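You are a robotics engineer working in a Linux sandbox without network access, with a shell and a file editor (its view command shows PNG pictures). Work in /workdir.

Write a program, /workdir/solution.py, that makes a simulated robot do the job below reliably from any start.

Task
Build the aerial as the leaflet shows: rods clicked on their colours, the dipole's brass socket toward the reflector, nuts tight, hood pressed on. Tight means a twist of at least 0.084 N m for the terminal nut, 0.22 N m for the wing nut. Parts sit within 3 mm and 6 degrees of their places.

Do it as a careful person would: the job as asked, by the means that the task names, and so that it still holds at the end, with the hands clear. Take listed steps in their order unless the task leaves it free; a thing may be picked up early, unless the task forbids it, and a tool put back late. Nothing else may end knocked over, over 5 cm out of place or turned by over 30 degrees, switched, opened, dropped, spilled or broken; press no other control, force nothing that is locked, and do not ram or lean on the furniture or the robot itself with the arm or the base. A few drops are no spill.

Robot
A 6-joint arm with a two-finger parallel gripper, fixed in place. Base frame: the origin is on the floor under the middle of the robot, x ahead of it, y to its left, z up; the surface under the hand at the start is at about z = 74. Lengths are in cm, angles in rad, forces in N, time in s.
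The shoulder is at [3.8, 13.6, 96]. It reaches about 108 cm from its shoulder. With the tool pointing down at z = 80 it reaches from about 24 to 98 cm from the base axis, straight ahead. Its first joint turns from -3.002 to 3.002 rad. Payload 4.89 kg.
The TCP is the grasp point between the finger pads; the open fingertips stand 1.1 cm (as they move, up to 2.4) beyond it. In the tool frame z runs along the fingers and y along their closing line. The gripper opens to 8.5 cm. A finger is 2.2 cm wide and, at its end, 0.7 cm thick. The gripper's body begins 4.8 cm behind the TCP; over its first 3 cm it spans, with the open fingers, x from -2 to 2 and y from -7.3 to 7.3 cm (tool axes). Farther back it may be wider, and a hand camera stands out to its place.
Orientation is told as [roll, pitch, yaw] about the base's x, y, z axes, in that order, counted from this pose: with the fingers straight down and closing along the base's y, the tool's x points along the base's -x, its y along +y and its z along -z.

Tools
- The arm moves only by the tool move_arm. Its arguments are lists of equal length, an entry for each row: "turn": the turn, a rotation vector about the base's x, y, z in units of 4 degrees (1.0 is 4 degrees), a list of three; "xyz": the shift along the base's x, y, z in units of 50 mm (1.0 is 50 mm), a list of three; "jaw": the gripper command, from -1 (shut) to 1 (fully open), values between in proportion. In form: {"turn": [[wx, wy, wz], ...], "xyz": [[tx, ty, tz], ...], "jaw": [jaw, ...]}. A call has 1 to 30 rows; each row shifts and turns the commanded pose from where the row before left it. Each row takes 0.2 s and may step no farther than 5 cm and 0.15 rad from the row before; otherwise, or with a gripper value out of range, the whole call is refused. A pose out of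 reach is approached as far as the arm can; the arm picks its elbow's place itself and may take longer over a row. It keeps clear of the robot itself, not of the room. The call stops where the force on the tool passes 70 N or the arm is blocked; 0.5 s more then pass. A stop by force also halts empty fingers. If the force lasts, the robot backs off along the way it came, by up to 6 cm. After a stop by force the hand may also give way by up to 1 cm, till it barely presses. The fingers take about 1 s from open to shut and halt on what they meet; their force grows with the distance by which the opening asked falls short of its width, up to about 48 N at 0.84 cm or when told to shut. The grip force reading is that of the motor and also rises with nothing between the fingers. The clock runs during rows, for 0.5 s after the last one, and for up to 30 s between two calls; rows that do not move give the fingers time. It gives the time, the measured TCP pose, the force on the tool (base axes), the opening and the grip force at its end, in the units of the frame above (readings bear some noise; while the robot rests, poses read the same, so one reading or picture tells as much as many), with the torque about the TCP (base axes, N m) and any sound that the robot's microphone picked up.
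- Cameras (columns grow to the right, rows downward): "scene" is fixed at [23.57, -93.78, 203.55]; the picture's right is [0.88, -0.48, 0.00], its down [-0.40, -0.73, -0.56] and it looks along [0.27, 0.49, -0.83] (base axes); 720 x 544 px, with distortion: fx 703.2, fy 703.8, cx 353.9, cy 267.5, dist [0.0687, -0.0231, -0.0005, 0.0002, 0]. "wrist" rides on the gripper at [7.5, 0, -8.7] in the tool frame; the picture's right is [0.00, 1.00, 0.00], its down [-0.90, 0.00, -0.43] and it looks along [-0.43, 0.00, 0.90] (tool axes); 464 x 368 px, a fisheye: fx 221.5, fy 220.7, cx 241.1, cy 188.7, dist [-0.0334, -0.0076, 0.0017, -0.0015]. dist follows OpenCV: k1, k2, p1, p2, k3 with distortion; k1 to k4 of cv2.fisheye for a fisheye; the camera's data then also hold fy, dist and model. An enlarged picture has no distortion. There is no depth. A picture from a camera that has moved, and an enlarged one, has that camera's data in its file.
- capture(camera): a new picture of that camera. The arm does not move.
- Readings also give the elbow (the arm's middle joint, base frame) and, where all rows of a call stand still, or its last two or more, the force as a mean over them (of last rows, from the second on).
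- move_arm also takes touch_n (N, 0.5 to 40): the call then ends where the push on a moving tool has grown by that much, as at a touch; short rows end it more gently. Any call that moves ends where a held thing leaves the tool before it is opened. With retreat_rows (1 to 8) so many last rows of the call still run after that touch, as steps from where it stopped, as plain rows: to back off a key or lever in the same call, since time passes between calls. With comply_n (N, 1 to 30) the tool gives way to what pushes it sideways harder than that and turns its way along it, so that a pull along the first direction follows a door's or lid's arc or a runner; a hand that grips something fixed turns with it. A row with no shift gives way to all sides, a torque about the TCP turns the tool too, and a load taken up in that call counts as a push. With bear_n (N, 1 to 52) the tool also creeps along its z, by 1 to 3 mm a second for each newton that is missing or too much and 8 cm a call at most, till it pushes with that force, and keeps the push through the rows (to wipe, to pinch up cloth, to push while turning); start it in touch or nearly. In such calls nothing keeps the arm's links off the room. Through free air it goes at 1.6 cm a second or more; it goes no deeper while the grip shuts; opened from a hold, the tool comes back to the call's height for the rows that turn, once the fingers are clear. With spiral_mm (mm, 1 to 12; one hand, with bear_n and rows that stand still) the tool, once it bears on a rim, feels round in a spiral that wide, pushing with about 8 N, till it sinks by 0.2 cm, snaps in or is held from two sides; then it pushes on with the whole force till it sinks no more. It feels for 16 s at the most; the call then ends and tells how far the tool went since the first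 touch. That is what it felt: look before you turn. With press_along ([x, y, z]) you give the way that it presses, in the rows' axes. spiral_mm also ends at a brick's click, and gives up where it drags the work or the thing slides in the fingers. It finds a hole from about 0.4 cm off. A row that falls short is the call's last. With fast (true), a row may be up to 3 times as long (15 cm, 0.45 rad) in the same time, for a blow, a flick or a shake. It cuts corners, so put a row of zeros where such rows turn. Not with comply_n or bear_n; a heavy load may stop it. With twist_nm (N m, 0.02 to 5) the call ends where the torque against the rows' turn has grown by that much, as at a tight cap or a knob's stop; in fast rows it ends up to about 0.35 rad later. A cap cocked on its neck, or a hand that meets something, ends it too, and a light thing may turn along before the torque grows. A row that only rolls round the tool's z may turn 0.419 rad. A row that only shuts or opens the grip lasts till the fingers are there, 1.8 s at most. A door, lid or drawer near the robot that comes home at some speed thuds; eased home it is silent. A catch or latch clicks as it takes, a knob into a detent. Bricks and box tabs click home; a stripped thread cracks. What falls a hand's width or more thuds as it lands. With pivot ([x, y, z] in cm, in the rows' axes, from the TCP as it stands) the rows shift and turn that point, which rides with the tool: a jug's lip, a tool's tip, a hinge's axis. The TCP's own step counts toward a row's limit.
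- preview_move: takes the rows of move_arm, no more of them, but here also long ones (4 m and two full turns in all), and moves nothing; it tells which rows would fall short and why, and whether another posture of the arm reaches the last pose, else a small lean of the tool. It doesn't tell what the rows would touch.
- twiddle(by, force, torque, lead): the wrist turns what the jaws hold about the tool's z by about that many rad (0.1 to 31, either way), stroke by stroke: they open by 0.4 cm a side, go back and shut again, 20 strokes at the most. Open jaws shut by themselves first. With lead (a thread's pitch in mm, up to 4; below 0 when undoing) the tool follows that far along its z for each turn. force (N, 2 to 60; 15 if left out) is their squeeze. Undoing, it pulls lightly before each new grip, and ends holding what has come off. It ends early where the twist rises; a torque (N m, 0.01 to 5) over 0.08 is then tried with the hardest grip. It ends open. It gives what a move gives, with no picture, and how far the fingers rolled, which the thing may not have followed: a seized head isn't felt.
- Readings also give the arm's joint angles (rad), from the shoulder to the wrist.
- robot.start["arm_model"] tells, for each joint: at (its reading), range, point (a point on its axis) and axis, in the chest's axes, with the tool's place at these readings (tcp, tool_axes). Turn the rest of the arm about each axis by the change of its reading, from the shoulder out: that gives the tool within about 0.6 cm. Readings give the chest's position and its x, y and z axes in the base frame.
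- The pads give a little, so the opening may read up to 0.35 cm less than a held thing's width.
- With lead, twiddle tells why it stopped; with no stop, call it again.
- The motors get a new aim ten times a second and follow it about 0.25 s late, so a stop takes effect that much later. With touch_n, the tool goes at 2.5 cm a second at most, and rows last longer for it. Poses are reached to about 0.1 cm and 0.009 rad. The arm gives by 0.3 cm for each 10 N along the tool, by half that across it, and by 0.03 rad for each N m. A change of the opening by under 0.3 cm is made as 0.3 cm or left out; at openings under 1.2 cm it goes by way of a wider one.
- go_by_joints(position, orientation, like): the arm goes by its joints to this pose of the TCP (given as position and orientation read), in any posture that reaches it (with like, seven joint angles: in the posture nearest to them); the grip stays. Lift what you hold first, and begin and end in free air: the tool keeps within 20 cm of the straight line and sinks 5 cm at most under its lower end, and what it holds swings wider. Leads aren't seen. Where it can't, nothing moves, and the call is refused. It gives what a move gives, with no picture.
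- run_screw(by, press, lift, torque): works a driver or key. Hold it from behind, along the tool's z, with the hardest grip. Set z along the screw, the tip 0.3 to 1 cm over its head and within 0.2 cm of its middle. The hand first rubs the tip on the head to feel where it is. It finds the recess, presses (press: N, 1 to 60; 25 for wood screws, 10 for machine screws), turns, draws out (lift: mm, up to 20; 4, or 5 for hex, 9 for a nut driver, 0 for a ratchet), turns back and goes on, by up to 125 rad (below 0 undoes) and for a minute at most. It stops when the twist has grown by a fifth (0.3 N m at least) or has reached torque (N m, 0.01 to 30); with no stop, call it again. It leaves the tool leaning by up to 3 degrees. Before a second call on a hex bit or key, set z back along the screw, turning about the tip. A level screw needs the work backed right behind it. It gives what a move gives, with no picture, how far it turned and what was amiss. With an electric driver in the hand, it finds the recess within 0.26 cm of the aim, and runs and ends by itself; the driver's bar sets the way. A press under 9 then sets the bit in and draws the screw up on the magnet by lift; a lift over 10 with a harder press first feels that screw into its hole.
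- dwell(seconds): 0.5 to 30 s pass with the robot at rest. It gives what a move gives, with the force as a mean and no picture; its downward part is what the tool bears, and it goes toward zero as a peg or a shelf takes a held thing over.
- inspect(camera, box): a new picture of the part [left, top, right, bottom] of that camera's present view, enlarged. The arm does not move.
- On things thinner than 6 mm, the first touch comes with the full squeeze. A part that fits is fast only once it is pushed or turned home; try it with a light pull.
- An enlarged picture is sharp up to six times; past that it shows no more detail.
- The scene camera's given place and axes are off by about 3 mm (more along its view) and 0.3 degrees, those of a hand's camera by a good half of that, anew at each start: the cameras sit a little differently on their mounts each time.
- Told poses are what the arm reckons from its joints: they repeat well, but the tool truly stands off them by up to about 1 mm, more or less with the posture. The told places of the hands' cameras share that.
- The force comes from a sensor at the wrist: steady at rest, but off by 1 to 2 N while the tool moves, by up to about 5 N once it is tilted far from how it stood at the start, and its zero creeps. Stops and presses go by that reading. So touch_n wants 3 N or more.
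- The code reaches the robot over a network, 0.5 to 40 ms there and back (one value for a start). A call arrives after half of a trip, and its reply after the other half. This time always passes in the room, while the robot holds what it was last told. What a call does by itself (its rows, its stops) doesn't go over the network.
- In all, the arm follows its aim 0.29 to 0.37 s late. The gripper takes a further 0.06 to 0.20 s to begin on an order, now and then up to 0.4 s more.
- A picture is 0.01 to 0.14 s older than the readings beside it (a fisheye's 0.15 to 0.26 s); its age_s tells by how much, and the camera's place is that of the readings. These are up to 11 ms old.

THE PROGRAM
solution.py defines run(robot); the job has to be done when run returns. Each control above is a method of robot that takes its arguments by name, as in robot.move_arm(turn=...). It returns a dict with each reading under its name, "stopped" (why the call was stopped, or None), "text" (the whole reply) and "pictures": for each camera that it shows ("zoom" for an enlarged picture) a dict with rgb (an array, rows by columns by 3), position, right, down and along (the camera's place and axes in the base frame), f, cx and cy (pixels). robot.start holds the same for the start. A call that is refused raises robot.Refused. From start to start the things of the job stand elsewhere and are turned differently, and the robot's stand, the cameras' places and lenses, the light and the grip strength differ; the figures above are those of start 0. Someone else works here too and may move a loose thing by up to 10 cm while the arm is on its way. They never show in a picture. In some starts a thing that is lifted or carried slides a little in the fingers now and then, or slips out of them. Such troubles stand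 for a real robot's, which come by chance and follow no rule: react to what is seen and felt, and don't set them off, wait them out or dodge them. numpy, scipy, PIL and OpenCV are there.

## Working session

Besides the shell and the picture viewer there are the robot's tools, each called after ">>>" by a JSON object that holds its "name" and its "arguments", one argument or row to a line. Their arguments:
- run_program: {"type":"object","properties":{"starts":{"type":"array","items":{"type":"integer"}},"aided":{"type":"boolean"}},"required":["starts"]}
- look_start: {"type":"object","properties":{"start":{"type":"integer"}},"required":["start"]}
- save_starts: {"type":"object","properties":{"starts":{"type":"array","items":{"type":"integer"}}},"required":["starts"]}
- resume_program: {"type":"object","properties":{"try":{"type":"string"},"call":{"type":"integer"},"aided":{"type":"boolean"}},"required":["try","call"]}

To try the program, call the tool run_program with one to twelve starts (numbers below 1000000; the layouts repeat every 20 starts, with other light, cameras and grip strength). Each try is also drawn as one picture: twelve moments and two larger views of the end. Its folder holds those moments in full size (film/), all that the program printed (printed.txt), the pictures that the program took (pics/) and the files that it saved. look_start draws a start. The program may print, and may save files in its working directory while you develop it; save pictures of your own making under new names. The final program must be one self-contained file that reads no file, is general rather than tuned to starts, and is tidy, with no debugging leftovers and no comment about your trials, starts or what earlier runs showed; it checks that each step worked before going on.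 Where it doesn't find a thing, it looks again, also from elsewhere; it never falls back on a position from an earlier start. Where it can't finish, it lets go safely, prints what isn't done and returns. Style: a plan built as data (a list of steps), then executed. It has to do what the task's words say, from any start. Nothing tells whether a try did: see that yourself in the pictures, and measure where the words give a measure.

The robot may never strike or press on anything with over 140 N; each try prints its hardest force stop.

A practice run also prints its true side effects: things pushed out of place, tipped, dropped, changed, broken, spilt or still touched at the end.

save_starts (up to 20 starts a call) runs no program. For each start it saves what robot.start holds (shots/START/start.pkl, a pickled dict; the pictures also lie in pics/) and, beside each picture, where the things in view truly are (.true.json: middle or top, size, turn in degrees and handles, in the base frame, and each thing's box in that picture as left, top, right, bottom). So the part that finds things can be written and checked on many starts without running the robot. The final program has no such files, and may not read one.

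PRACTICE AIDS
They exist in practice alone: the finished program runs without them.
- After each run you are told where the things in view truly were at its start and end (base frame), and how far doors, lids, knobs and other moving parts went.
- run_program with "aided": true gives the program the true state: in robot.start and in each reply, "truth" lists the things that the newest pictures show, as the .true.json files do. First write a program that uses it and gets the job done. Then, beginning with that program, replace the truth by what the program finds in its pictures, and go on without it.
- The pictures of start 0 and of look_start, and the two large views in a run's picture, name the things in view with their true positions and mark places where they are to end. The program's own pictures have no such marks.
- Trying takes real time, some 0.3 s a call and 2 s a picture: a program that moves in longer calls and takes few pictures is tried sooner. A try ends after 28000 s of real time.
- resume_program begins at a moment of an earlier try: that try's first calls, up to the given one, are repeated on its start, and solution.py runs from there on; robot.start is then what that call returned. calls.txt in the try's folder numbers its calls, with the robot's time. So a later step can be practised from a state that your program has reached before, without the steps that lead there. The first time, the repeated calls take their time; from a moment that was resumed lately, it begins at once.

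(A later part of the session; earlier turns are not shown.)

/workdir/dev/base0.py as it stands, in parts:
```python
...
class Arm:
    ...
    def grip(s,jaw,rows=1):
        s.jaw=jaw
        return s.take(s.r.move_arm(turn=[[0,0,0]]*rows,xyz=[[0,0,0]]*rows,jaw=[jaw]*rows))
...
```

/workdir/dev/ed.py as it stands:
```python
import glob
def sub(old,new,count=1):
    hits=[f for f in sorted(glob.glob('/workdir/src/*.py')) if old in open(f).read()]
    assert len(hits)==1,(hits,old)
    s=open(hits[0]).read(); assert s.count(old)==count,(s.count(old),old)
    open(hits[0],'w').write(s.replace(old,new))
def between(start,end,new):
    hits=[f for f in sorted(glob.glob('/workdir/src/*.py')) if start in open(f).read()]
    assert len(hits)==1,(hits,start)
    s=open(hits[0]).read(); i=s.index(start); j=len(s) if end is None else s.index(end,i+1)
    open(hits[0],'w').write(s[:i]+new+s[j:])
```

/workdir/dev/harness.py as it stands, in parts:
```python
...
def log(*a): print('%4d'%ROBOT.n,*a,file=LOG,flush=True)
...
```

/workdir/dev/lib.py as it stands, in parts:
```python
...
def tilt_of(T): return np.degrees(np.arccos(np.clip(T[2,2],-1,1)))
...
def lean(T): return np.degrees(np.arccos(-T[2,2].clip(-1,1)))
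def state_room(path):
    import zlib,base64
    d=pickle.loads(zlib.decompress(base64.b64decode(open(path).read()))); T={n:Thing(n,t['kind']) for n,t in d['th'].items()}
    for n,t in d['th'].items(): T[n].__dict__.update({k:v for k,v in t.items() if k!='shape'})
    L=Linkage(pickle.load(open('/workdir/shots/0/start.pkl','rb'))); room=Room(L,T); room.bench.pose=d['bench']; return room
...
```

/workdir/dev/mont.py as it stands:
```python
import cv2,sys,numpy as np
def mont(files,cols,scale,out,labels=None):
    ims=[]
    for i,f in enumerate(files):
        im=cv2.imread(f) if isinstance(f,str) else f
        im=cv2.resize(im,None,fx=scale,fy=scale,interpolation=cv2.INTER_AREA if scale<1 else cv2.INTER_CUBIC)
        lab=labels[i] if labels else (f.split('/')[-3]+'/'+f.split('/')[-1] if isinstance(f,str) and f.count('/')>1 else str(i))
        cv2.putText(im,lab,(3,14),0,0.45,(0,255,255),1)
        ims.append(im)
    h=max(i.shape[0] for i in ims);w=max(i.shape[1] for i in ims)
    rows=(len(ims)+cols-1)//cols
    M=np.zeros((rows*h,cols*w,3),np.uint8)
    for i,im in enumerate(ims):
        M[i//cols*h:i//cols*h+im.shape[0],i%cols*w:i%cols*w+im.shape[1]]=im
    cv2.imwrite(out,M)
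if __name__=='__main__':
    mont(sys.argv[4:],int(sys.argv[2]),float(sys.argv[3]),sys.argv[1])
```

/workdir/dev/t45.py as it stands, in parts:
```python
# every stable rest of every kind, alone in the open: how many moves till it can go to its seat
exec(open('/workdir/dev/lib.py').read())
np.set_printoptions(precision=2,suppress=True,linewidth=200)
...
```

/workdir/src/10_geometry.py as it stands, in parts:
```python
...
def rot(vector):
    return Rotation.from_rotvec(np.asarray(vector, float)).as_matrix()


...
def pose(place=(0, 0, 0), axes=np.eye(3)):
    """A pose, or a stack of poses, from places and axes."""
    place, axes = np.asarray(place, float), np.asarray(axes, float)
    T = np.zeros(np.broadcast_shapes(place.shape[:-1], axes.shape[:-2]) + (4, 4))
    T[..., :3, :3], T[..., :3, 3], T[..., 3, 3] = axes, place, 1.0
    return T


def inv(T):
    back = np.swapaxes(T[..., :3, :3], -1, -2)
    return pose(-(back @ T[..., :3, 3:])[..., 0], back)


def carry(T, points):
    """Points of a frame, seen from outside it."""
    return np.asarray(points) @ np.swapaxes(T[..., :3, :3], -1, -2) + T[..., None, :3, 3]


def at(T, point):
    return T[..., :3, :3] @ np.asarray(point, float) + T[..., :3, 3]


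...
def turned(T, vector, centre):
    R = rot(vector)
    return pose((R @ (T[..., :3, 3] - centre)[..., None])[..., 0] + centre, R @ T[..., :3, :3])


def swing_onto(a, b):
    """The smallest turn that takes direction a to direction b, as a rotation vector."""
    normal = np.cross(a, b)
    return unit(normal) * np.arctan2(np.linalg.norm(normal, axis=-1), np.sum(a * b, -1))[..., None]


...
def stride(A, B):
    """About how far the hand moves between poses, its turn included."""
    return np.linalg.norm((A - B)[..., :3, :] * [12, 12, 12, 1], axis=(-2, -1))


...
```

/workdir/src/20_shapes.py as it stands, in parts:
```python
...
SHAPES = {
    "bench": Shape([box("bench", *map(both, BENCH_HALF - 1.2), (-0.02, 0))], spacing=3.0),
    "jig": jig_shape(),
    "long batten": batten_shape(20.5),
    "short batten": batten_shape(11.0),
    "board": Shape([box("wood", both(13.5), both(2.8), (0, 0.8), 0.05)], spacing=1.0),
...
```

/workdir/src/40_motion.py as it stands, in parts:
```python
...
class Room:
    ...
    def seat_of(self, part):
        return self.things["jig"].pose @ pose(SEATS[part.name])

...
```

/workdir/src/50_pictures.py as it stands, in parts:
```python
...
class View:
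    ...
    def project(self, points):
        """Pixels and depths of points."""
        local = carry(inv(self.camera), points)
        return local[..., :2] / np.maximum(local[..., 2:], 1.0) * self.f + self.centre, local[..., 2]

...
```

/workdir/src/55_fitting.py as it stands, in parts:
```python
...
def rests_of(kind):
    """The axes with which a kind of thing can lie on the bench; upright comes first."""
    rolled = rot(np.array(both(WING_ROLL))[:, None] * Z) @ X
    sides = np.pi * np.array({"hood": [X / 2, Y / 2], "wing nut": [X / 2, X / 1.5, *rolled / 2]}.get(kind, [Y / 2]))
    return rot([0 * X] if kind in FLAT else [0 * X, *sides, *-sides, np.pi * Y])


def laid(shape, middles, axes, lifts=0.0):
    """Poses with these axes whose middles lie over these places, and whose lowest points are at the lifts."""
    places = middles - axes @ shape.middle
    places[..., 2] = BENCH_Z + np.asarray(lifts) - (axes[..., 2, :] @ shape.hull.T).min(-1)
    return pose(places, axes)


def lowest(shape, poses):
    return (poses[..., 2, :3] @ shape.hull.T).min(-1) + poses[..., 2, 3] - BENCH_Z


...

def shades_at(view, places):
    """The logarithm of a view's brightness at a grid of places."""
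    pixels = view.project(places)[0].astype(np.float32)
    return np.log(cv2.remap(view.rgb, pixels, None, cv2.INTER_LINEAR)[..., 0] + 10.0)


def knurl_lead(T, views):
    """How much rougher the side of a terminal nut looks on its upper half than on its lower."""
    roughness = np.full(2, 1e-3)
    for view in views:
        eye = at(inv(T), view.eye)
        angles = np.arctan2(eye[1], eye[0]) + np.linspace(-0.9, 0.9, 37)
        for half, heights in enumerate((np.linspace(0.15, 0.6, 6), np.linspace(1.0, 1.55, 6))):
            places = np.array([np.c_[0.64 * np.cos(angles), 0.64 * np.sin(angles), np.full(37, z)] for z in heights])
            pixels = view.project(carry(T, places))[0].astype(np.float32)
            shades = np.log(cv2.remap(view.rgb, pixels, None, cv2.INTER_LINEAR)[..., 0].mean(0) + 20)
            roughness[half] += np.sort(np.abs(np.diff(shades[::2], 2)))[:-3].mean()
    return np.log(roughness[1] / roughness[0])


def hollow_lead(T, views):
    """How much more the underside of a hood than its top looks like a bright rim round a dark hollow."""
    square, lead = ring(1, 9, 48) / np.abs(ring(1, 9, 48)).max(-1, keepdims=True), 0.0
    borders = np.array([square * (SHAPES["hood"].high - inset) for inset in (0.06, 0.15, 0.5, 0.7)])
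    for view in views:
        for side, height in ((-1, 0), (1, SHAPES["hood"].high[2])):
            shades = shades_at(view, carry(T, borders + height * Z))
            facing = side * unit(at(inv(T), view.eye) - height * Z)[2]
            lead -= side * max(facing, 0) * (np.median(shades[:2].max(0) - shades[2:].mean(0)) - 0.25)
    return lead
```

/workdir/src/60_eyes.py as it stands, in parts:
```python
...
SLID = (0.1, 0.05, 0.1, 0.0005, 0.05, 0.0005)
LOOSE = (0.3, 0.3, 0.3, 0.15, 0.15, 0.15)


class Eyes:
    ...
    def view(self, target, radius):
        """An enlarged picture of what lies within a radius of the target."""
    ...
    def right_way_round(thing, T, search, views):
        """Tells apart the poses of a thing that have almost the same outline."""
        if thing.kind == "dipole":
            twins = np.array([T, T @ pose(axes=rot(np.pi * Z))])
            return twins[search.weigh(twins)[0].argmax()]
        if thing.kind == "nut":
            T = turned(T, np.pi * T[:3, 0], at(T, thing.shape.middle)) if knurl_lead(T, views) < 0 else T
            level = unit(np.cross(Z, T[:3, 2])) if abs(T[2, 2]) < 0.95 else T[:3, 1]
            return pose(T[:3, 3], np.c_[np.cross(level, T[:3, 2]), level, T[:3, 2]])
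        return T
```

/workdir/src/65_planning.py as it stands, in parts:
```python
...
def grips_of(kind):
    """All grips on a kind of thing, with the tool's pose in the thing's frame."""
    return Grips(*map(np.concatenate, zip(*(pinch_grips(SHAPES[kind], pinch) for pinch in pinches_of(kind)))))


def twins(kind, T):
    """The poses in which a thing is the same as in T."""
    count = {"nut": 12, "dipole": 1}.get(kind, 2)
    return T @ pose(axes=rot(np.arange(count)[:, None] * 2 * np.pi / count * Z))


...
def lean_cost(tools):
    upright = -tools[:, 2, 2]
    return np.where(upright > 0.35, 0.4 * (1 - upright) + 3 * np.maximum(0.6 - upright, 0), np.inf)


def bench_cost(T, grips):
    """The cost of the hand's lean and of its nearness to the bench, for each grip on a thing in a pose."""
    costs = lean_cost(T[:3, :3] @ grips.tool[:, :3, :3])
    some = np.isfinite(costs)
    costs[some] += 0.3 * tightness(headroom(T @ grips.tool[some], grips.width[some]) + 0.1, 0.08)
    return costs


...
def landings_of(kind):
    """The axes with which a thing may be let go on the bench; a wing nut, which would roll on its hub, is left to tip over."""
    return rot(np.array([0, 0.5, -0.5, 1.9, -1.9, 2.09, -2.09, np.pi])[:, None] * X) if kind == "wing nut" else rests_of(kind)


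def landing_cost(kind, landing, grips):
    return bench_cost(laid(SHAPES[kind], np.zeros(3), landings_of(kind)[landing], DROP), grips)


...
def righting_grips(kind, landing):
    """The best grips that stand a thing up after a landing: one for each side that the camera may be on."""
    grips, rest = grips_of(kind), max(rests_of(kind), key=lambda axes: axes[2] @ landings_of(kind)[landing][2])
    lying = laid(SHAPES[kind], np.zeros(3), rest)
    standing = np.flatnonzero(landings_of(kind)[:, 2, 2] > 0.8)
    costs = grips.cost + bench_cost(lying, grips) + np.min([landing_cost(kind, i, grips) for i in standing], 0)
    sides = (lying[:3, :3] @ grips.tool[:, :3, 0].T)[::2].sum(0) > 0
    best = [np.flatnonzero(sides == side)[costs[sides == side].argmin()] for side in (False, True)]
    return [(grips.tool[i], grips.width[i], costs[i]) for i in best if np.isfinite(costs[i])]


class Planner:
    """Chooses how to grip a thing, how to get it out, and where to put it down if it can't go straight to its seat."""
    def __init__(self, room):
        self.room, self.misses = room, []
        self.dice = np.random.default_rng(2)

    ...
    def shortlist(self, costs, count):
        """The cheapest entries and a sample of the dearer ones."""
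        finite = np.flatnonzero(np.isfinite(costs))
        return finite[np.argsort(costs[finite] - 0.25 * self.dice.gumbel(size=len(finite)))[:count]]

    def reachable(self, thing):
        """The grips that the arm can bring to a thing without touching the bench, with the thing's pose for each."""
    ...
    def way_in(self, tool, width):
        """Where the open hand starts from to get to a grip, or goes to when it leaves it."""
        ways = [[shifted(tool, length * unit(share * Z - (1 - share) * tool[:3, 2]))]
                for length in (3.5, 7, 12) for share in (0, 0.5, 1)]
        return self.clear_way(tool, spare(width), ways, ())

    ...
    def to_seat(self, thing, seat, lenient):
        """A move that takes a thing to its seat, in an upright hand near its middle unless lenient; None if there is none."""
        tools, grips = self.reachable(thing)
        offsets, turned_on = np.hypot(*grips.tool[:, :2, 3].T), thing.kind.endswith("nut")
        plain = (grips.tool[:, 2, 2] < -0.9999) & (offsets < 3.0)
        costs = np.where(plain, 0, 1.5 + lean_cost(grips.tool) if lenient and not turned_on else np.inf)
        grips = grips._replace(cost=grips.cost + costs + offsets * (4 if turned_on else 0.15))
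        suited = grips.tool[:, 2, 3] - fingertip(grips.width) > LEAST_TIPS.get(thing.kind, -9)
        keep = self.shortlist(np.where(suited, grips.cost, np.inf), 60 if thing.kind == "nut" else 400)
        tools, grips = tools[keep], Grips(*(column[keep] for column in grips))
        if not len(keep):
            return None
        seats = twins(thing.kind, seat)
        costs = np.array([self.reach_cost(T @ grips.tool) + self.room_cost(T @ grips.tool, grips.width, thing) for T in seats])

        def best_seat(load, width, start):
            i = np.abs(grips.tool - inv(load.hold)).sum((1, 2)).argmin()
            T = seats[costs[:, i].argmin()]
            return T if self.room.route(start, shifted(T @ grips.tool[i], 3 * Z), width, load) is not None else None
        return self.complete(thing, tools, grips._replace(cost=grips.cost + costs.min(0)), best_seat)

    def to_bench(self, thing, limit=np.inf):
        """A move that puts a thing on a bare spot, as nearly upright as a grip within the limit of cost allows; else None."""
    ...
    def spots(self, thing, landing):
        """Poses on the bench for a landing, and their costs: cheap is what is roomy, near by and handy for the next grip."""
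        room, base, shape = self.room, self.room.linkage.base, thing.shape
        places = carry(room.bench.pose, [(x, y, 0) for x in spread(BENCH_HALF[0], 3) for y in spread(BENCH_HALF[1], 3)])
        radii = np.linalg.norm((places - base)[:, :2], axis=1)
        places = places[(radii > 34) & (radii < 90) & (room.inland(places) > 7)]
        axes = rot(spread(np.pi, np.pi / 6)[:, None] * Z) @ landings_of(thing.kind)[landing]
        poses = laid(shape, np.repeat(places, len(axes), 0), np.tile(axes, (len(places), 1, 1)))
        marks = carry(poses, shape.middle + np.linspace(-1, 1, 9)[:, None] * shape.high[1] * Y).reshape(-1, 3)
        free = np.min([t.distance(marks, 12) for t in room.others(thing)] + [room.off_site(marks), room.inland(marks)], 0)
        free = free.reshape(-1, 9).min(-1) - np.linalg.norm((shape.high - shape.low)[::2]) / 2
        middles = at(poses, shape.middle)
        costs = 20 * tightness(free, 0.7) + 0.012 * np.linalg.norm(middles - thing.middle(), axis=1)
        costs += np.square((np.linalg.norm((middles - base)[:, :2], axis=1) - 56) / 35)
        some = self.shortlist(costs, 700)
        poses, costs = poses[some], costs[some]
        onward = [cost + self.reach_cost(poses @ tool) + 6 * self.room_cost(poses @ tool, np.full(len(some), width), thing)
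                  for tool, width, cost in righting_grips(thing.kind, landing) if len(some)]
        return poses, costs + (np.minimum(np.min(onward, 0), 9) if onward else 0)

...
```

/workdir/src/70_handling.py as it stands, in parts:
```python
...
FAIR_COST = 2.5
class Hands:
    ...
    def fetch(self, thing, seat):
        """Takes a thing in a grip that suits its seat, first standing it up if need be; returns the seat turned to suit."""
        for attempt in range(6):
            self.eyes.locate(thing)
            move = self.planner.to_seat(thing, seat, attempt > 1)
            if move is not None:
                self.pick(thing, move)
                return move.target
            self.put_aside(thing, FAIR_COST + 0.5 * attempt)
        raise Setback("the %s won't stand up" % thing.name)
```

```bash
cd /workdir; grep -v "move_arm\|in_hand" runs/045_start96/log.txt | cut -c1-200 | sed -n 1,70p; cat src/30_arm.py | sed -n 1,131p
```

```text
  21 identify missing []
  57 study wing nut True [6.5 -64.5 74.7] tilt 89 lift 0.00 
  66 study first nut True [32.4 -56.6 74.7] tilt 91 lift 0.08 
  75 study second nut True [3.4 -68.8 74.7] tilt 89 lift 0.06 
  75 === done True find jig t 100.9 cpu 33
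  84 study yellow rod True [65.4 -42.2 75.4] tilt 73 lift 0.05 
  84 pick yellow rod w2.52 lean 23/49 hold [0.95 0.00 2.31] out [0.0 -0.0 3.0] to [66.4 -11.2 75.2] tilt 0
  90   gripped 2.57
 107 study blue rod True [52.2 -32.0 75.0] tilt 89 lift 0.00 
 107 pick blue rod w2.52 lean 44/45 hold [1.10 0.00 2.35] out [0.0 -0.0 3.0] to [34.6 -43.1 75.2] tilt 0
 113   gripped 2.57
 120 === done True make_room reflector t 173.5 cpu 41
 129 study reflector True [46.0 -66.4 75.0] tilt 179 lift -0.01 
 129 pick reflector w2.52 lean 0/0 hold [0.00 0.00 2.64] out [0.0 0.0 3.0] to [44.9 -74.6 74.8] tilt 180
 135   gripped 2.57
 151 study reflector True [44.9 -74.6 75.0] tilt 179 lift 0.00 
 151 pick reflector w2.52 lean 40/50 hold [-0.60 -0.00 2.89] out [-0.0 0.0 3.0] to [40.5 -79.0 74.9] tilt 89
 157   gripped 2.57
 159 SETBACK the reflector slipped out of the fingers op [2.57, 2.51, 1.55, 1.55]
 180 identify missing []
 189 study reflector True [44.4 -74.3 75.0] tilt 179 lift -0.01 
 189 pick reflector w2.52 lean 0/0 hold [0.00 0.00 2.64] out [0.0 0.0 3.0] to [44.9 -74.6 74.8] tilt 180
 195   gripped 2.57
 211 study reflector True [44.9 -74.6 75.0] tilt 179 lift -0.01 
 211 pick reflector w2.52 lean 40/50 hold [-0.60 -0.00 2.89] out [0.0 0.0 3.0] to [40.5 -79.0 74.9] tilt 89
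 217   gripped 2.57
 233 study reflector True [40.6 -78.8 74.9] tilt 89 lift -0.00 
 233 pick reflector w2.52 lean 29/59 hold [-1.66 -0.00 1.22] out [-0.0 0.0 3.0] to [62.9 -37.9 80.0] tilt 0
 239   gripped 2.57
 241 SETBACK the reflector slipped out of the fingers op [2.57, 2.57, 1.61, 1.61]
 262 identify missing []
 271 study reflector True [37.7 -72.2 75.0] tilt 179 lift -0.00 
 271 pick reflector w2.52 lean 49/40 hold [-0.87 -0.00 2.77] out [0.0 0.0 3.0] to [40.8 -79.0 74.9] tilt 89
 277   gripped 2.57
 293 study reflector True [40.7 -78.9 74.9] tilt 89 lift -0.01 
 293 pick reflector w0.80 lean 0/0 hold [3.37 -0.60 1.99] out [0.0 0.0 3.0] to [40.8 -79.0 74.9] tilt 89
 299   gripped 0.81
 314 study reflector True [40.6 -78.8 74.9] tilt 89 lift 0.00 
 314 pick reflector w0.80 lean 0/0 hold [3.37 -0.60 1.99] out [-0.0 0.0 3.0] to [40.8 -79.0 74.9] tilt 89
 320   gripped 0.81
 336 study reflector True [40.6 -78.8 74.9] tilt 89 lift -0.00 
 336 pick reflector w0.80 lean 0/0 hold [3.37 -0.60 1.99] out [-0.0 0.0 3.0] to [40.8 -79.0 74.9] tilt 89
 342   gripped 0.81
 358 study reflector True [40.6 -78.8 74.9] tilt 89 lift -0.00 
 358 pick reflector w0.80 lean 0/0 hold [3.37 -0.60 1.99] out [0.0 0.0 3.0] to [40.8 -79.0 74.9] tilt 89
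 364   gripped 0.81
 380 study reflector True [40.6 -78.8 74.9] tilt 89 lift 0.00 
 380 pick reflector w0.80 lean 0/0 hold [3.37 -0.60 1.99] out [-0.0 0.0 3.0] to [40.8 -79.0 74.9] tilt 89
 386   gripped 0.81
 393 SETBACK the reflector won't stand up op [0.81, 0.81, 1.89, 1.89]
 402 study reflector True [40.6 -78.8 74.9] tilt 89 lift -0.01 
 402 pick reflector w0.80 lean 0/0 hold [3.37 -0.60 1.99] out [0.0 -0.0 3.0] to [40.8 -79.0 74.9] tilt 89
 408   gripped 0.81
 424 study reflector True [40.7 -78.8 74.9] tilt 89 lift -0.00 
 424 pick reflector w0.80 lean 0/0 hold [3.37 -0.60 1.99] out [-0.0 -0.0 3.0] to [40.8 -79.0 74.9] tilt 89
 430   gripped 0.81
 446 study reflector True [40.6 -78.8 74.9] tilt 89 lift -0.01 
 446 pick reflector w0.80 lean 0/0 hold [3.37 -0.60 1.99] out [-0.0 0.0 3.0] to [40.8 -79.0 74.9] tilt 89
 452   gripped 0.81
 468 study reflector True [40.7 -78.8 74.9] tilt 89 lift -0.01 
 468 pick reflector w0.80 lean 0/0 hold [3.37 -0.60 1.99] out [-0.0 0.0 3.0] to [40.8 -79.0 74.9] tilt 89
 474   gripped 0.81
 490 study reflector True [40.6 -78.8 74.9] tilt 89 lift -0.00 
 490 pick reflector w0.80 lean 0/0 hold [3.37 -0.60 1.99] out [0.0 0.0 3.0] to [40.8 -79.0 74.9] tilt 89
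 496   gripped 0.81
 511 study reflector True [40.6 -78.8 74.9] tilt 89 lift -0.00 
 511 pick reflector w0.80 lean 0/0 hold [3.37 -0.60 1.99] out [0.0 -0.0 3.0] to [40.8 -79.0 74.9] tilt 89
 517   gripped 0.81
 523 SETBACK the reflector won't stand up op [0.81, 0.81, 1.89, 1.89]
 532 study reflector True [40.6 -78.9 74.9] tilt 89 lift -0.00 
# ---------------------------------------------------------------- the arm

FULL_OPENING = 8.53


def fingertip(opening):
    """How far the fingertips stand beyond the TCP at an opening."""
    return np.sqrt(5.715 ** 2 - (opening / 2 - 0.52) ** 2) - 3.275


class Setback(Exception):
    """Something did not go as planned; the step may be tried anew."""


class Arm:
    """Moves the tool and keeps track of its commanded pose (aim), its measured pose (tool) and its load."""

    def __init__(self, robot, room):
        self.robot, self.room = robot, room
        self.jaw, self.load, self.gripped, self.heard = 1.0, None, 0.0, ""
        self.note(robot.start)
        self.aim, self.trust = self.tool, 4

    def note(self, reply):
        self.reply = reply
        self.tool = pose(reply["position"], Rotation.from_euler("xyz", reply["orientation"]).as_matrix() @ TOOL_DOWN)
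        self.opening = reply["opening"]
        self.force = np.array(reply["wrist_force"], float)
        self.torque = np.array(reply["moment"], float)
        self.heard += str(reply.get("heard", ""))

    def rows(self, poses):
        before = np.concatenate([self.aim[None], poses[:-1]])
        turns = rotvec(poses[:, :3, :3] @ np.swapaxes(before[:, :3, :3], 1, 2))
        return dict(turn=(turns / np.radians(4)).tolist(), xyz=((poses - before)[:, :3, 3] / 5).tolist(),
                    jaw=[self.jaw] * len(poses))

    def move(self, *goals, step=4.5, swing=0.14, rest=0, loaded=False, **options):
        """Goes through the goals in straight lines; tells whether it got to the last."""
        poses = np.concatenate([line(a, b, step, swing) for a, b in zip((self.aim,) + goals, goals)]
                               + [goals[-1][None]] * rest)
        yields = "comply_n" in options or "bear_n" in options
        for first in range(0, len(poses), 30):
            part = poses[first:first + 30]
            self.note(self.robot.move_arm(**self.rows(part), **options))
            if "out of reach" in self.reply["text"]:
                self.back_off(np.concatenate([self.aim[None], part]))
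                raise Setback("the arm does not reach there")
            if self.reply["stopped"]:
                self.halted(np.concatenate([self.aim[None], part]), yields)
                return False
            self.aim = part[-1]
        if yields:
            self.aim, self.trust = self.tool, 0
        elif not loaded:
            self.reckon()
        return True

    def travel(self, goal):
        """Goes to a pose by a free way, and comes to rest there."""
        for _ in range(3):
            width = self.opening if self.load else max(self.opening, (self.jaw + 1) * FULL_OPENING / 2)
            paths = (self.room.route(self.aim, goal, width, self.load, margin) for margin in (2.0, 0.9))
            path = next((path for path in paths if path is not None), None)
            if path is None:
                raise Setback("there is no free way")
            arrived = self.move(*path, step=4.9, swing=0.149, rest=2)
            self.check_load()
            if arrived:
                return
            if not self.load:
                break
        raise Setback("the arm was stopped on its way")

    def check_load(self):
        """Makes sure that what was gripped is still between the fingers."""
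        if self.load and self.reply["stopped"]:
            self.dwell()
        if self.load and self.opening < self.gripped - 0.2:
            thing, self.load = self.load.thing, None
            thing.pose = None
            raise Setback("the %s slipped out of the fingers" % thing.name)

    def back_off(self, path):
        """Goes back a little along a path on which the arm has stuck, and shuns that pose from now on."""
        self.room.shunned.append(self.tool)
        self.aim, earlier = self.tool, path[max(stride(path, self.tool).argmin() - 2, 0)]
        self.note(self.robot.move_arm(**self.rows(np.concatenate([line(self.aim, earlier, 4.5, 0.14), earlier[None]]))))
        self.aim, self.trust = self.tool, 0

    def halted(self, path, yields):
        """After a stop the commanded pose lies on the path, as far along as the tool got."""
        fine = np.concatenate([path[:1]] + [line(a, b, 0.02, 0.004) for a, b in zip(path, path[1:])])
        off = np.linalg.norm((fine - self.tool)[:, :3] * [5, 5, 5, 1], axis=(1, 2))
        on_path = not yields and off.min() < 0.25
        self.aim, self.trust = (fine[off.argmin()], min(self.trust, 3)) if on_path else (self.tool, 0)

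    def reckon(self):
        """In free air the tool stands at its aim on average, so each arrival corrects the aim a little."""
        distance, angle = gap(self.aim, self.tool)
        self.trust = 0 if distance > 0.25 or angle > 0.03 else self.trust
        share = max(1 / (self.trust + 1), 0.12)
        turn = rot(share * rotvec(self.tool[:3, :3] @ self.aim[:3, :3].T))
        self.aim = pose((self.aim + share * (self.tool - self.aim))[:3, 3], turn @ self.aim[:3, :3])
        self.trust += 1

    def set_jaws(self, opening, rows=2):
        self.jaw = float(np.clip(2 * opening / FULL_OPENING - 1, -1, 1))
        self.move(self.aim, rest=rows - 1, loaded=True)
        return self.opening

    def spread(self):
        """Has the fingers open wide during the next move, after rising to where there is room for that."""
        lifts = shifted(self.aim, np.array([0, 2, 4, 7, 11])[:, None] * Z)
        roomy = np.argmax(self.room.hand_gap(lifts, FULL_OPENING) > 1.0) if self.jaw < 1 else 0
        if roomy:
            self.travel(lifts[roomy])
        self.jaw = 1.0

    def dwell(self, seconds=0.5):
        self.note(self.robot.dwell(seconds=seconds))

    def roll(self):
        """The reading of the arm's last joint."""
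        return self.room.linkage.solve(self.aim)[0][5]

    def roll_by(self, angle, swing=0.41, **options):
        """Turns the tool about its own z, which drives a nut in if the angle is above zero."""
        return self.move(*(self.aim @ pose(axes=rot(share * angle * Z)) for share in (0.5, 1)), swing=swing, **options)
```

```bash
cd /workdir; cat src/40_motion.py; sed -n 1,96p src/10_geometry.py | grep -A6 "def stride\|def gap\|def line"; grep -n "class Thing" -A42 src/*.py | cut -d- -f3- | head -70
```

```text
# ---------------------------------------------------------------- kinematics and free paths

class Linkage:
    """The arm's links, measured from the arm model of the start."""

    def __init__(self, start):
        model = start["arm_model"]
        points, axes = np.array(model["point"]) + start["chest position"], np.array(model["axis"])
        side = axes[1]
        self.base = points[0]
        self.upper, self.fore = (np.linalg.norm(np.cross(points[i] - points[j], side)) for i, j in ((3, 1), (4, 3)))
        self.offsets = (points[[1, 3, 5]] - self.base) @ side
        self.wrist = abs((points[6] - points[4]) @ axes[5])
        self.hand = (np.array(model["tcp"]) - model["point"][5]) @ axes[6]
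        self.limits = np.array(model["range"])[[0, 1, 3, 4, 5, 6]]

    def solve(self, T):
        """For tool poses: joint angles, how far they keep from their limits, and the places of shoulder, elbow and wrists."""
        z = T[..., :3, 2]
        centre = T[..., :3, 3] - self.hand * z
        d = centre - self.base
        q1 = np.arctan2(d[..., 1], d[..., 0]) - np.arcsin(np.clip(self.offsets[2] / np.hypot(d[..., 0], d[..., 1]), -1, 1))
        out = np.stack([np.cos(q1), np.sin(q1), 0 * q1], -1)
        side = np.cross(Z, out)
        link = unit(np.cross(z, side))
        inner = centre - self.wrist * link
        r, h = np.sum((inner - self.base) * out, -1), inner[..., 2] - self.base[2]
        bend = np.arccos(np.clip((r * r + h * h - self.upper ** 2 - self.fore ** 2) / (2 * self.upper * self.fore), -1, 1))
        q2 = np.arctan2(r, h) - np.arctan2(self.fore * np.sin(bend), self.upper + self.fore * np.cos(bend))
        dip = np.arctan2(-link[..., 2], np.sum(link * out, -1))
        x = T[..., :3, 0]
        q = np.stack([q1, q2, bend, q2 + bend - dip, np.arccos(np.clip(np.sum(z * side, -1), -1, 1)),
                      np.arctan2(-np.sum(x * np.cross(z, link), -1), -np.sum(x * link, -1))], -1)
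        slack = np.minimum(np.minimum(q - self.limits[:, 0], self.limits[:, 1] - q).min(-1), np.sin(q[..., 4]) - 0.18)
        elbow = self.base + self.upper * (np.sin(q2)[..., None] * out + np.cos(q2)[..., None] * Z)
        places = [self.base + self.offsets[0] * side, elbow + self.offsets[0] * side, elbow + self.offsets[1] * side,
                  inner + (self.offsets[1] - self.offsets[2]) * side, inner, centre]
        return q, np.minimum(slack, (r - 8) / 24), np.stack(places, -2)

    def sweep(self, A, B):
        """Poses from A to B that swing round the base, with the last joint going the way that its range allows."""
        ends = np.array([A, B])
        q = self.solve(ends)[0]
        d = ends[:, :3, 3] - self.base
        keys = np.c_[np.arctan2(d[:, 1], d[:, 0]), np.hypot(d[:, 0], d[:, 1]), d[:, 2],
                     q[:, 0], q[:, 1] + q[:, 2] - q[:, 3], q[:, 4:]]
        change = np.abs(keys[1] - keys[0])
        n = int(np.ceil(max(np.linalg.norm(change[:3] * [keys[:, 1].max(), 1, 1]) / 4.2,
                            np.linalg.norm([keys[1, 3] - keys[0, 3] - keys[1, 6] + keys[0, 6], *change[4:6]]) / 0.125, 1)))
        azimuth, radius, height, q1, dip, q5, q6 = np.linspace(keys[0], keys[1], n + 1).T[..., None]
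        axes = rot(q1 * Z) @ rot(dip * Y) @ rot((np.pi / 2 - q5) * X) @ TOOL_DOWN @ rot(q6 * Z)
        path = pose(self.base + np.c_[radius * np.cos(azimuth), radius * np.sin(azimuth), height], axes)
        path[-1] = B
        return path[1:]

    def straightened(self, T):
        """T with the hand swung about the wrist into the plane of the arm."""
        q, _, places = self.solve(T)
        return turned(T, (q[4] - np.pi / 2) * unit(places[5] - places[4]), places[5])

    def drawn_in(self, T):
        inward = (self.base - T[:3, 3]) * [1, 1, 0]
        return shifted(T, unit(inward) * max(np.linalg.norm(inward) - 45, 0))

    def balls(self, places):
        """Centres of balls of radius ARM_RADIUS that cover the links."""
        link = unit(places[..., 5, :] - places[..., 4, :])
        joins = [(1, 2, 0.0), (1, 2, 1.0), (0, 1, 0.6), (4, 5, 0.0), (4, 5, 0.5), (4, 5, 1.0), (3, 4, -0.15), (3, 4, 0.5)]
        joins += [(2, 3, share) for share in np.linspace(0.15, 1, 8)]
        centres = [places[..., a, :] * (1 - share) + places[..., b, :] * share for a, b, share in joins]
        return np.stack(centres + [places[..., 4, :] - 2 * link], -2)

    def own_gap(self, tools, balls):
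        """The least gap of the hand to the links, and of both to the plate that the arm stands on and the mast beside it."""
        hand = carry(tools, [CAMERA, (0, 0, 0), (0, 5, -6), (0, -5, -6), (0, 0, -13)])
        apart = np.linalg.norm(balls[..., None, :, :] - hand[..., None, :], axis=-1) - ARM_RADIUS
        apart[..., 1:, 3:8] = apart[..., 1:, -1] = np.inf
        beyond = np.abs(np.concatenate([balls[..., 3:, :], hand], -2)) - [18, 18, self.base[2] - 16]
        plate = np.linalg.norm(np.maximum(beyond, 0), axis=-1).min(-1) - ARM_RADIUS - 1.5
        column = np.linalg.norm((hand - self.base)[..., :2], axis=-1).min(-1) - 20
        mast = (np.linalg.norm(balls[..., :2] - MAST, axis=-1) - np.interp(balls[..., 2], (133, 137), (8.3, 11))).min(-1)
        links = np.minimum(apart[..., 0, :].min(-1) - 2.9, apart[..., 1:, :].min((-1, -2)) - 4.7)
        return np.minimum.reduce([2.5 * links, 2.5 * mast, plate, column])


ARM_RADIUS = 5.6
CAMERA = (8.2, 0, -10.15)
MAST = (-8.0, -19.0)


def hand_balls(opening):
    """Rows of place and radius, in the tool's frame, of points and balls that cover the hand."""
    tip, y = fingertip(opening), opening / 2
    knee = np.array([5.5 + 0.13 * y, -6.3 - 0.55 * y])
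    side = [(x, y + dy, tip - dz, 0) for x in np.linspace(-1.1, 1.1, 5) for dy in (0, 0.7) for dz in (0, 0.5, 1, 1.6, 2.3, 3, 3.8)]
    side += [(x, y + 0.9, tip - dz, 0.4) for x in both(0.4) for dz in (1.05, 1.8, 2.6, 3.4)]
    side += [(x, y + dy, tip - dz, 0.75) for x in both(0.7) for dy, dz in ((0.8, 4.5), (1.7, 4.7), (2.5, 5.1))]
    side += [(x, *p, 0.85) for x in both(0.6) for p in np.linspace((y + 2.5, tip - 5.1), knee, 5)[1:]]
    side += [(x, *p, 0.8) for x in both(1.2) for p in np.linspace((y + 0.8, tip - 4.5), (1.3, -7.7), 5)[1:]]
    side += [(0, 2.3, -8.3, 2.0), (0, 1.2, -6.8, 2.0), (-4.2, 1.2, -9.2, 1.35), (-4.2, 1.2, -11.2, 1.35)]
    middle = [(0, 0, z, 4.2) for z in (-13.5, -17, -20.5)] + [(*(2.9 * n[:2]), -10.8, 1.0) for n in ring(1, 9, 12)]
    middle += [(*CAMERA, 2.15), (5.3, 0, -11.4, 1.0)]
    return np.concatenate([side, np.array(side) * [1, -1, 1, 1], middle])


class Thing:
    """A thing on the bench: its kind, its pose (None while unknown) and whether it is built in."""

    def __init__(self, name, kind=None):
        self.name, self.kind = name, kind or name
        self.shape = SHAPES[self.kind]
        self.pose, self.built = None, False
        self.missed = []

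    def guesses(self):
        return [] if self.pose is None else [self.pose]

    def lose(self):
        """Notes that the thing is not to be found where it was thought to be."""
        self.missed.append(self.middle())
        self.pose = None

    def possible(self, places):
        """Which places are not among those where a close look found nothing."""
        return np.all([np.linalg.norm(places - miss, axis=-1) > 3 for miss in self.missed] + [np.ones(len(places))], 0)

    def middle(self):
        return at(self.pose, self.shape.middle)

    def distance(self, points, within, T=None):
        """Distances of points from the thing, cut off at within."""
        local = carry(inv(self.pose if T is None else T), points)
        within = np.broadcast_to(np.asarray(within, float), len(local))
        near = np.flatnonzero(np.maximum.reduce([*np.maximum(self.shape.low - local, local - self.shape.high).T]) < within)
        result = within.copy()
        for first in range(0, len(near), 4000):
            some = near[first:first + 4000]
            result[some] = np.minimum(self.shape.distances(local[some]).min(0), within[some])
        return result


Load = namedtuple("Load", "thing hold")


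class Room:
    """The things on the bench, the room that they leave for the arm, and the tool poses at which it has been stuck."""

    FAR = 3.0

    def __init__(self, linkage, things):
        self.linkage, self.things = linkage, things
        self.bench, self.shunned = Thing("bench"), []

    def others(self, *skip):
        return [t for t in self.things.values() if t.pose is not None and t not in skip]

    def inland(self, points):
        """How far inside the bench's outline points lie."""
        return (BENCH_HALF - np.abs(carry(inv(self.bench.pose), points)[..., :2])).min(-1)

    def may_hold(self, thing, points):
        """Where a thing's middle may be: over the bench, clear of the leaflet, and high only if it is on the aerial."""
        leaflet, fit = self.things["leaflet"], self.inland(points) > -2
        if leaflet.pose is not None:
            fit &= (np.abs(carry(inv(leaflet.pose), points)[..., :2]) > leaflet.shape.high[:2] + 1.0).any(-1)
        if thing.name in SEATS and self.things["jig"].pose is not None:
            fit &= (points[..., 2] < BENCH_Z + 5) | (self.off_site(points) < 0)
        return fit

    def seat_of(self, part):
        return self.things["jig"].pose @ pose(SEATS[part.name])

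    def off_site(self, points):
        """How far points lie outside the part of the bench that the finished aerial covers."""
        x, y, _ = np.moveaxis(carry(inv(self.things["jig"].pose), points), -1, 0)
        return np.maximum(np.abs(x - 10) - 21, np.abs(y) - (10.5 - 0.13 * x))

    def clearance(self, points, radii=0.0, skip=(), bench=True):
        """The least gap, for each set of balls, to the bench, the things on it and the walls round it."""
        flat = points.reshape(-1, 3)
        radii = np.broadcast_to(radii, points.shape[:-1]).ravel()
        gaps = np.minimum(flat[:, 2] - BENCH_Z - radii, self.FAR) if bench else np.full(len(flat), self.FAR)
        reach = radii.max() + self.FAR
        low, high = np.array([(column.min() - reach, column.max() + reach) for column in flat.T]).T
        for thing in self.others(*skip):
            corners = carry(thing.pose, thing.shape.hull)
            if (corners.min(0) < high).all() and (corners.max(0) > low).all():
                gaps = np.minimum(gaps, thing.distance(flat, radii + self.FAR) - radii)
        along, back, _ = carry(inv(self.bench.pose), flat).T
        gaps = np.minimum(gaps, np.minimum(BENCH_HALF[0] + 5 - np.abs(along), BENCH_HALF[1] - back) - radii)
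        return gaps.reshape(points.shape[:-1]).min(-1)

    def hand_gap(self, tools, opening, skip=(), bench=True):
        balls = hand_balls(opening)
        return self.clearance(carry(tools, balls[:, :3]), balls[:, 3], skip, bench)

    def arm_gap(self, tools):
        """The links' least gap to the room and to the robot itself; it shrinks, too, toward what is out of reach."""
        _, slack, places = self.linkage.solve(tools)
        balls = self.linkage.balls(places)
        gaps = [14 * slack - 0.3, self.linkage.own_gap(tools, balls), self.clearance(balls, ARM_RADIUS)]
        return np.minimum.reduce(gaps + [0.3 * stride(tools, T) for T in self.shunned])

    def gap(self, tools, opening, load=None):
        """The least gap of arm, hand and load at each tool pose."""
        skip = (load.thing,) if load else ()
        gaps = np.minimum(self.arm_gap(tools), self.hand_gap(tools, opening, skip))
        if load:
            gaps = np.minimum(gaps, self.clearance(carry(tools @ load.hold, load.thing.shape.outline), 0.0, skip))
        return gaps

    def passable(self, path, opening, load, margin):
        """Whether a path keeps the margin; near its ends it may be as tight as they are."""
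        fine = np.concatenate([path[:1]] + [line(a, b, 1.2, 0.1) for a, b in zip(path, path[1:])])
        slack = self.linkage.solve(fine)[1]
        if slack.min() < min(slack[0] - 0.01, 0.08):
            return False
        gaps = self.gap(fine, opening, load)
        level = shifted(fine, -fine[:, 2:3, 3] * Z)
        run = np.r_[0, np.cumsum(stride(level[1:], level[:-1]))]
        first, last = np.minimum(gaps[[0, -1]] - 0.15, 0.25)
        return bool((gaps >= np.minimum(margin, np.minimum(first + 0.3 * run, last + 0.3 * (run[-1] - run))))[1:].all())

    def raised(self, T, height, opening, load):
        """T lifted till hand and load are that high above the bench, and drawn in or out where the reach ends."""
        balls = hand_balls(opening)
        lowest = (carry(T, balls[:, :3])[:, 2] - balls[:, 3]).min()
        if load:
            lowest = min(lowest, carry(T @ load.hold, load.thing.shape.hull)[:, 2].min())
        inward = unit((self.linkage.base - T[:3, 3]) * [1, 1, 0])
        tries = shifted(T, max(BENCH_Z + height - lowest, 0) * Z + np.array([0, 2, -2, 4, -4, 7, -7, 11, 16, 22])[:, None] * inward)
        return tries[np.argmax(np.minimum(self.arm_gap(tries), 2.1))]

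    def route(self, A, B, opening, load=None, margin=2.0):
        """A free path from A to B, as low and direct as may be; None if there is none."""
        straight, inner = self.linkage.straightened, self.linkage.drawn_in
        for height, *detours in ((0,), (5,), (11,), (16,), (16, straight), (16, inner), (22, straight, inner), (30,), (30, inner)):
            stops = [self.raised(T, height, opening, load) for T in (A, B)]
            for i, detour in enumerate(detours):
                stops[i + 1:i + 1] = [self.raised(detour(T), height, opening, load) for T in stops[i:i + 2]]
            legs = [line(A, stops[0], 4.2, 1)] if gap(A, stops[0])[0] > 0.01 else []
            legs += [self.linkage.sweep(a, b) for a, b in zip(stops, stops[1:])]
            legs += [line(stops[-1], B, 4.2, 1)] if gap(stops[-1], B)[0] > 0.01 else []
            path = np.concatenate([A[None]] + legs)
            if self.passable(path, opening, load, margin):
                return path[1:]
        return None
def gap(A, B):
    """Distance and angle between two poses."""
    return np.linalg.norm(A[:3, 3] - B[:3, 3]), np.linalg.norm(rotvec(B[:3, :3] @ A[:3, :3].T))


def stride(A, B):
    """About how far the hand moves between poses, its turn included."""
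    return np.linalg.norm((A - B)[..., :3, :] * [12, 12, 12, 1], axis=(-2, -1))


def line(A, B, step, swing):
    """Evenly spaced poses after A, up to B."""
    distance, angle = gap(A, B)
    n = int(max(1, np.ceil(distance / step - 1e-6), np.ceil(angle / swing - 1e-6)))
    share = np.arange(1, n + 1)[:, None] / n
    return pose(A[:3, 3] + share * (B[:3, 3] - A[:3, 3]), rot(share * rotvec(B[:3, :3] @ A[:3, :3].T)) @ A[:3, :3])

src/40_motion.py:106:class Thing:
    """A thing on the bench: its kind, its pose (None while unknown) and whether it is built in."""

    def __init__(self, name, kind=None):
        self.name, self.kind = name, kind or name
        self.shape = SHAPES[self.kind]
        self.pose, self.built = None, False
        self.missed = []

    def guesses(self):
        return [] if self.pose is None else [self.pose]

    def lose(self):
        """Notes that the thing is not to be found where it was thought to be."""
        self.missed.append(self.middle())
        self.pose = None

    def possible(self, places):
        """Which places are not among those where a close look found nothing."""
        return np.all([np.linalg.norm(places - miss, axis=-1) > 3 for miss in self.missed] + [np.ones(len(places))], 0)

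    def middle(self):
        return at(self.pose, self.shape.middle)

    def distance(self, points, within, T=None):
        """Distances of points from the thing, cut off at within."""
        local = carry(inv(self.pose if T is None else T), points)
        within = np.broadcast_to(np.asarray(within, float), len(local))
        near = np.flatnonzero(np.maximum.reduce([*np.maximum(self.shape.low - local, local - self.shape.high).T]) < within)
        result = within.copy()
        for first in range(0, len(near), 4000):
            some = near[first:first + 4000]
            result[some] = np.minimum(self.shape.distances(local[some]).min(0), within[some])
        return result


Load = namedtuple("Load", "thing hold")


class Room:
    """The things on the bench, the room that they leave for the arm, and the tool poses at which it has been stuck."""

    FAR = 3.0
```

```bash
cd /workdir; cat > /tmp/e1.py <<'EOF'
import sys; sys.path.insert(0,'/workdir/dev')
from ed import *
sub('''            pixels = view.project(carry(T, places))[0].astype(np.float32)
            shades = np.log(cv2.remap(view.rgb, pixels, None, cv2.INTER_LINEAR)[..., 0].mean(0) + 20)
''','''            shades = np.log(reds_at(view, carry(T, places)).mean(0) + 20)
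''')
sub('''def shades_at(view, places):
    """The logarithm of a view's brightness at a grid of places."""
    pixels = view.project(places)[0].astype(np.float32)
    return np.log(cv2.remap(view.rgb, pixels, None, cv2.INTER_LINEAR)[..., 0] + 10.0)
''','''def reds_at(view, places):
    """The red channel of a view at a grid of places."""
    return cv2.remap(view.rgb, view.project(places)[0].astype(np.float32), None, cv2.INTER_LINEAR)[..., 0]
''')
sub("shades = shades_at(view, carry(T, borders + height * Z))","shades = np.log(reds_at(view, carry(T, borders + height * Z)) + 10.0)")
sub('''        if thing.kind == "nut":
            T = turned(T, np.pi * T[:3, 0], at(T, thing.shape.middle)) if knurl_lead(T, views) < 0 else T
''','''        if thing.kind in LEADS and LEADS[thing.kind](T, views) < 0:
            T = turned(T, np.pi * T[:3, 0], at(T, thing.shape.middle))
        if thing.kind == "nut":
''')
sub('''LOOSE = (0.3, 0.3, 0.3, 0.15, 0.15, 0.15)
''','''LOOSE = (0.3, 0.3, 0.3, 0.15, 0.15, 0.15)
LEADS = {"nut": knurl_lead, "hood": hollow_lead}
''')
EOF
python3 /tmp/e1.py; cat > /tmp/t.py <<'EOF'
exec(open('/workdir/dev/lib.py').read())
for k in ['reflector','wing nut','dipole','balun','nut','hood','red rod']:
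    print(k,[(round(tilt_of(L)),['%.1f'%c for _,_,c in righting_grips(k,i)]) for i,L in enumerate(landings_of(k))])
EOF
timeout 300 python3 /tmp/t.py; cat dev/t45.py
```

```text
reflector [(0, ['0.4', '0.4']), (90, []), (90, []), (180, [])]
wing nut [(0, ['0.4', '0.4']), (29, ['0.4', '0.4']), (29, ['0.4', '0.4']), (109, ['2.1', '2.1']), (109, ['2.1', '2.1']), (120, ['2.1', '2.1']), (120, ['2.1', '2.1']), (180, [])]
dipole [(0, ['0.3', '0.3']), (90, ['1.5', '1.5']), (90, ['1.5', '1.5']), (180, [])]
balun [(0, ['0.5', '0.5']), (90, ['1.8', '1.8']), (90, ['1.8', '1.8']), (180, [])]
nut [(0, ['0.4', '0.4']), (90, ['1.6', '1.6']), (90, ['1.6', '1.6']), (180, [])]
hood [(0, ['0.1', '0.1']), (90, ['0.4', '0.4']), (90, ['0.7', '0.7']), (90, ['0.4', '0.4']), (90, ['0.7', '0.7']), (180, [])]
red rod [(0, ['0.1', '0.1']), (90, ['1.8', '1.8']), (90, ['1.8', '1.8']), (180, [])]
# every stable rest of every kind, alone in the open: how many moves till it can go to its seat
exec(open('/workdir/dev/lib.py').read())
np.set_printoptions(precision=2,suppress=True,linewidth=200)
room=state_room('runs/042_start74/state_03.txt')
for n,t in room.things.items():
    if n not in('jig','leaflet'): t.pose=None
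dice=np.random.default_rng(0)
for name in sys.argv[1:]:
    t=room.things[name]; sh=t.shape; pts=np.concatenate([sh.hull,sh.skin[:,:3]]); H=ConvexHull(pts); com=sh.skin[:,:3].mean(0)
    ups=[]
    for s,eq in zip(H.simplices,H.equations):
        n=eq[:3]; foot=com-n*(n@com+eq[3]); A=pts[s]; w=np.linalg.lstsq(np.r_[A.T,np.ones((1,3))],np.r_[foot,1],rcond=None)[0]
        u=-n; key=np.array([abs(u[0]),abs(u[1]),u[2]])
        if (w>-.05).all() and not any(np.linalg.norm(key-k)<.06 for k in ups): ups.append(key)
    if name=='wing nut': ups+=[np.array([np.sin(a),np.cos(a),0]) for a in (0,.08,.15,.22,.29)]
    for u in ups:
        res=[]
        for place in ([80,5,0],[45,5,0],[95,20,0]):
            t.pose=laid(sh,np.array(place,float),rot(dice.uniform(-3,3)*Z)@rot(swing_onto(u,Z) if u[2]>-.9999 else np.pi*X)); P=Planner(room); s=''
            for k in range(5):
                if P.to_seat(t,room.seat_of(t),k>1) is not None: s+='S'; break
                m=P.to_bench(t,FAIR_COST+.5*k)
                if m is None: s+='X'; break
                s+='%d>'%tilt_of(m.target); rest=max(rests_of(t.kind),key=lambda a:a[2]@m.target[2,:3]); t.pose=laid(sh,at(m.target,sh.middle),rot(swing_onto(m.target[:3,:3]@rest[2],Z))@m.target[:3,:3])
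            res.append(s)
        print(name,'up',u,'tilt %d'%np.degrees(np.arccos(u[2])),res,flush=True)
    t.pose=None
```

```bash
cd /workdir; cat > /tmp/e1.py <<'EOF'
import sys; sys.path.insert(0,'/workdir/dev')
from ed import *
between('''    """The best grips that stand a thing up after a landing''','''    sides = (lying''','''    """The best grips that right a thing after a landing, on the bench or in its seat: one for each side that the camera may be on."""
    grips, rest = grips_of(kind), max(rests_of(kind), key=lambda axes: axes[2] @ landings_of(kind)[landing][2])
    lying, ups = laid(SHAPES[kind], np.zeros(3), rest), landings_of(kind)[:, 2, 2]
    onward = [landing_cost(kind, i, grips) for i in np.flatnonzero(ups > min(ups[landing] + 0.45, 0.8))]
    costs = grips.cost + bench_cost(lying, grips) + np.min(onward + [1.5 + lean_cost(grips.tool)], 0)
''')
sub('''        self.room, self.misses = room, []
''','''        self.room, self.misses, self.dead_ends = room, [], []
''')
sub('''        tools, grips = self.reachable(thing)
        ups = landings_of''','''        tools, grips = self.reachable(thing)
        self.dead_ends.append((thing, thing.pose))
        ups = landings_of''')
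sub('''        """Poses on the bench for a landing, and their costs: cheap is what is roomy, near by and handy for the next grip."""''',
'''        """Poses on the bench for a landing, and their costs: cheap is what is roomy, near by, new and handy for the next grip."""''')
sub('''        some = self.shortlist(costs, 700)
''','''        for earlier in [twins(thing.kind, T) for which, T in self.dead_ends if which is thing]:
            costs += 4 * (stride(poses, earlier[:, None]).min(0) < 16)
        some = self.shortlist(costs, 700)
''')
sub('''            move = self.planner.to_seat(thing, seat, attempt > 1)
''','''            lenient = attempt > 1 or (thing.kind == "reflector" and thing.pose[2, 2] < 0.5)
            move = self.planner.to_seat(thing, seat, lenient)
''')
sub('''        """Takes a thing in a grip that suits its seat, first standing it up if need be; returns the seat turned to suit."""
''','''        """Takes a thing in a grip that suits its seat, first standing it up if need be; returns the seat turned to suit.

        The reflector's legs are too short for a leaning hand to stand it up on the bench, so it goes to its seat from its side.
        """
''')
EOF
python3 /tmp/e1.py; timeout 300 python3 /tmp/t.py; cat > dev/t55.py <<'EOF'
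# reflector (or others) from overturned rests in real cluttered rooms: sequence of moves
exec(open('/workdir/dev/lib.py').read())
np.set_printoptions(precision=1,suppress=True,linewidth=200)
name=sys.argv[1]
for run in sys.argv[2:]:
    room=state_room(run+'/state_01.txt'); t=room.things[name]; sh=t.shape; T0=t.pose; res=[]
    for r in range(1,len(rests_of(t.kind))):
        yaw=np.arctan2(-T0[0,1],T0[1,1])
        t.pose=laid(sh,at(T0,sh.middle),rot(yaw*Z)@rests_of(t.kind)[r],lowest(sh,T0)); P=Planner(room); s='%d:'%tilt_of(t.pose); t0=time.time()
        for k in range(6):
            m=P.to_seat(t,room.seat_of(t),k>1 or (t.kind=='reflector' and t.pose[2,2]<.5))
            if m is not None: s+='S(%d/%d)'%(lean(m.way_in[1]),lean(m.target@inv(m.hold))); break
            m=P.to_bench(t,FAIR_COST+.5*k)
            if m is None: s+='X'; break
            s+='%d@%d>'%(tilt_of(m.target),np.linalg.norm(m.target[:2,3]-[6,0])); rest=max(rests_of(t.kind),key=lambda a:a[2]@m.target[2,:3]); t.pose=laid(sh,at(m.target,sh.middle),rot(swing_onto(m.target[:3,:3]@rest[2],Z))@m.target[:3,:3])
        res.append(s+' %ds'%(time.time()-t0))
    print(run[-2:],res,flush=True)
EOF
timeout 550 python3 dev/t55.py reflector runs/045_start96 runs/045_start81 runs/045_start86 runs/045_start88 runs/045_start89 runs/045_start90 runs/044_start74 runs/044_start77 runs/044_start78
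```

```text
reflector [(0, ['0.4', '0.4']), (90, ['3.9', '3.9']), (90, ['3.9', '3.9']), (180, ['2.1', '2.1'])]
wing nut [(0, ['0.4', '0.4']), (29, ['0.4', '0.4']), (29, ['0.4', '0.4']), (109, ['2.1', '2.1']), (109, ['2.1', '2.1']), (120, ['2.1', '2.1']), (120, ['2.1', '2.1']), (180, ['2.8', '2.8'])]
dipole [(0, ['0.3', '0.3']), (90, ['1.5', '1.5']), (90, ['1.5', '1.5']), (180, ['1.2', '1.2'])]
balun [(0, ['0.5', '0.5']), (90, ['1.8', '1.8']), (90, ['1.8', '1.8']), (180, ['1.8', '1.8'])]
nut [(0, ['0.4', '0.4']), (90, ['1.6', '1.6']), (90, ['1.6', '1.6']), (180, ['1.5', '1.5'])]
hood [(0, ['0.1', '0.1']), (90, ['0.4', '0.4']), (90, ['0.7', '0.7']), (90, ['0.4', '0.4']), (90, ['0.7', '0.7']), (180, ['0.5', '0.5'])]
red rod [(0, ['0.1', '0.1']), (90, ['1.8', '1.8']), (90, ['1.8', '1.8']), (180, ['0.7', '0.7'])]
96 ['89:S(29/59) 1s', '89:S(30/59) 0s', '180:180@86>89@88>S(29/59) 1s']
81 ['89:S(29/59) 0s', '89:S(35/54) 0s', '179:89@46>S(35/54) 1s']
86 ['89:X 7s', '89:X 6s', '180:X 7s']
88 ['89:S(34/55) 0s', '89:S(35/55) 0s', '180:89@80>S(34/55) 1s']
89 ['89:S(34/54) 3s', '89:89@44>89@44>S(35/54) 9s', '180:89@53>S(34/54) 4s']
90 ['89:S(29/59) 0s', '89:89@75>S(30/59) 1s', '179:89@80>S(29/59) 1s']
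74 ['89:89@51>S(44/45) 5s', '89:89@51>S(45/45) 6s', '179:180@51>89@50>S(44/45) 6s']
77 ['89:89@64>S(29/59) 1s', '89:S(30/59) 0s', '180:180@64>89@80>S(29/59) 2s']
78 ['89:S(29/59) 0s', '89:89@43>S(30/59) 1s', '180:89@44>S(29/59) 0s']
```

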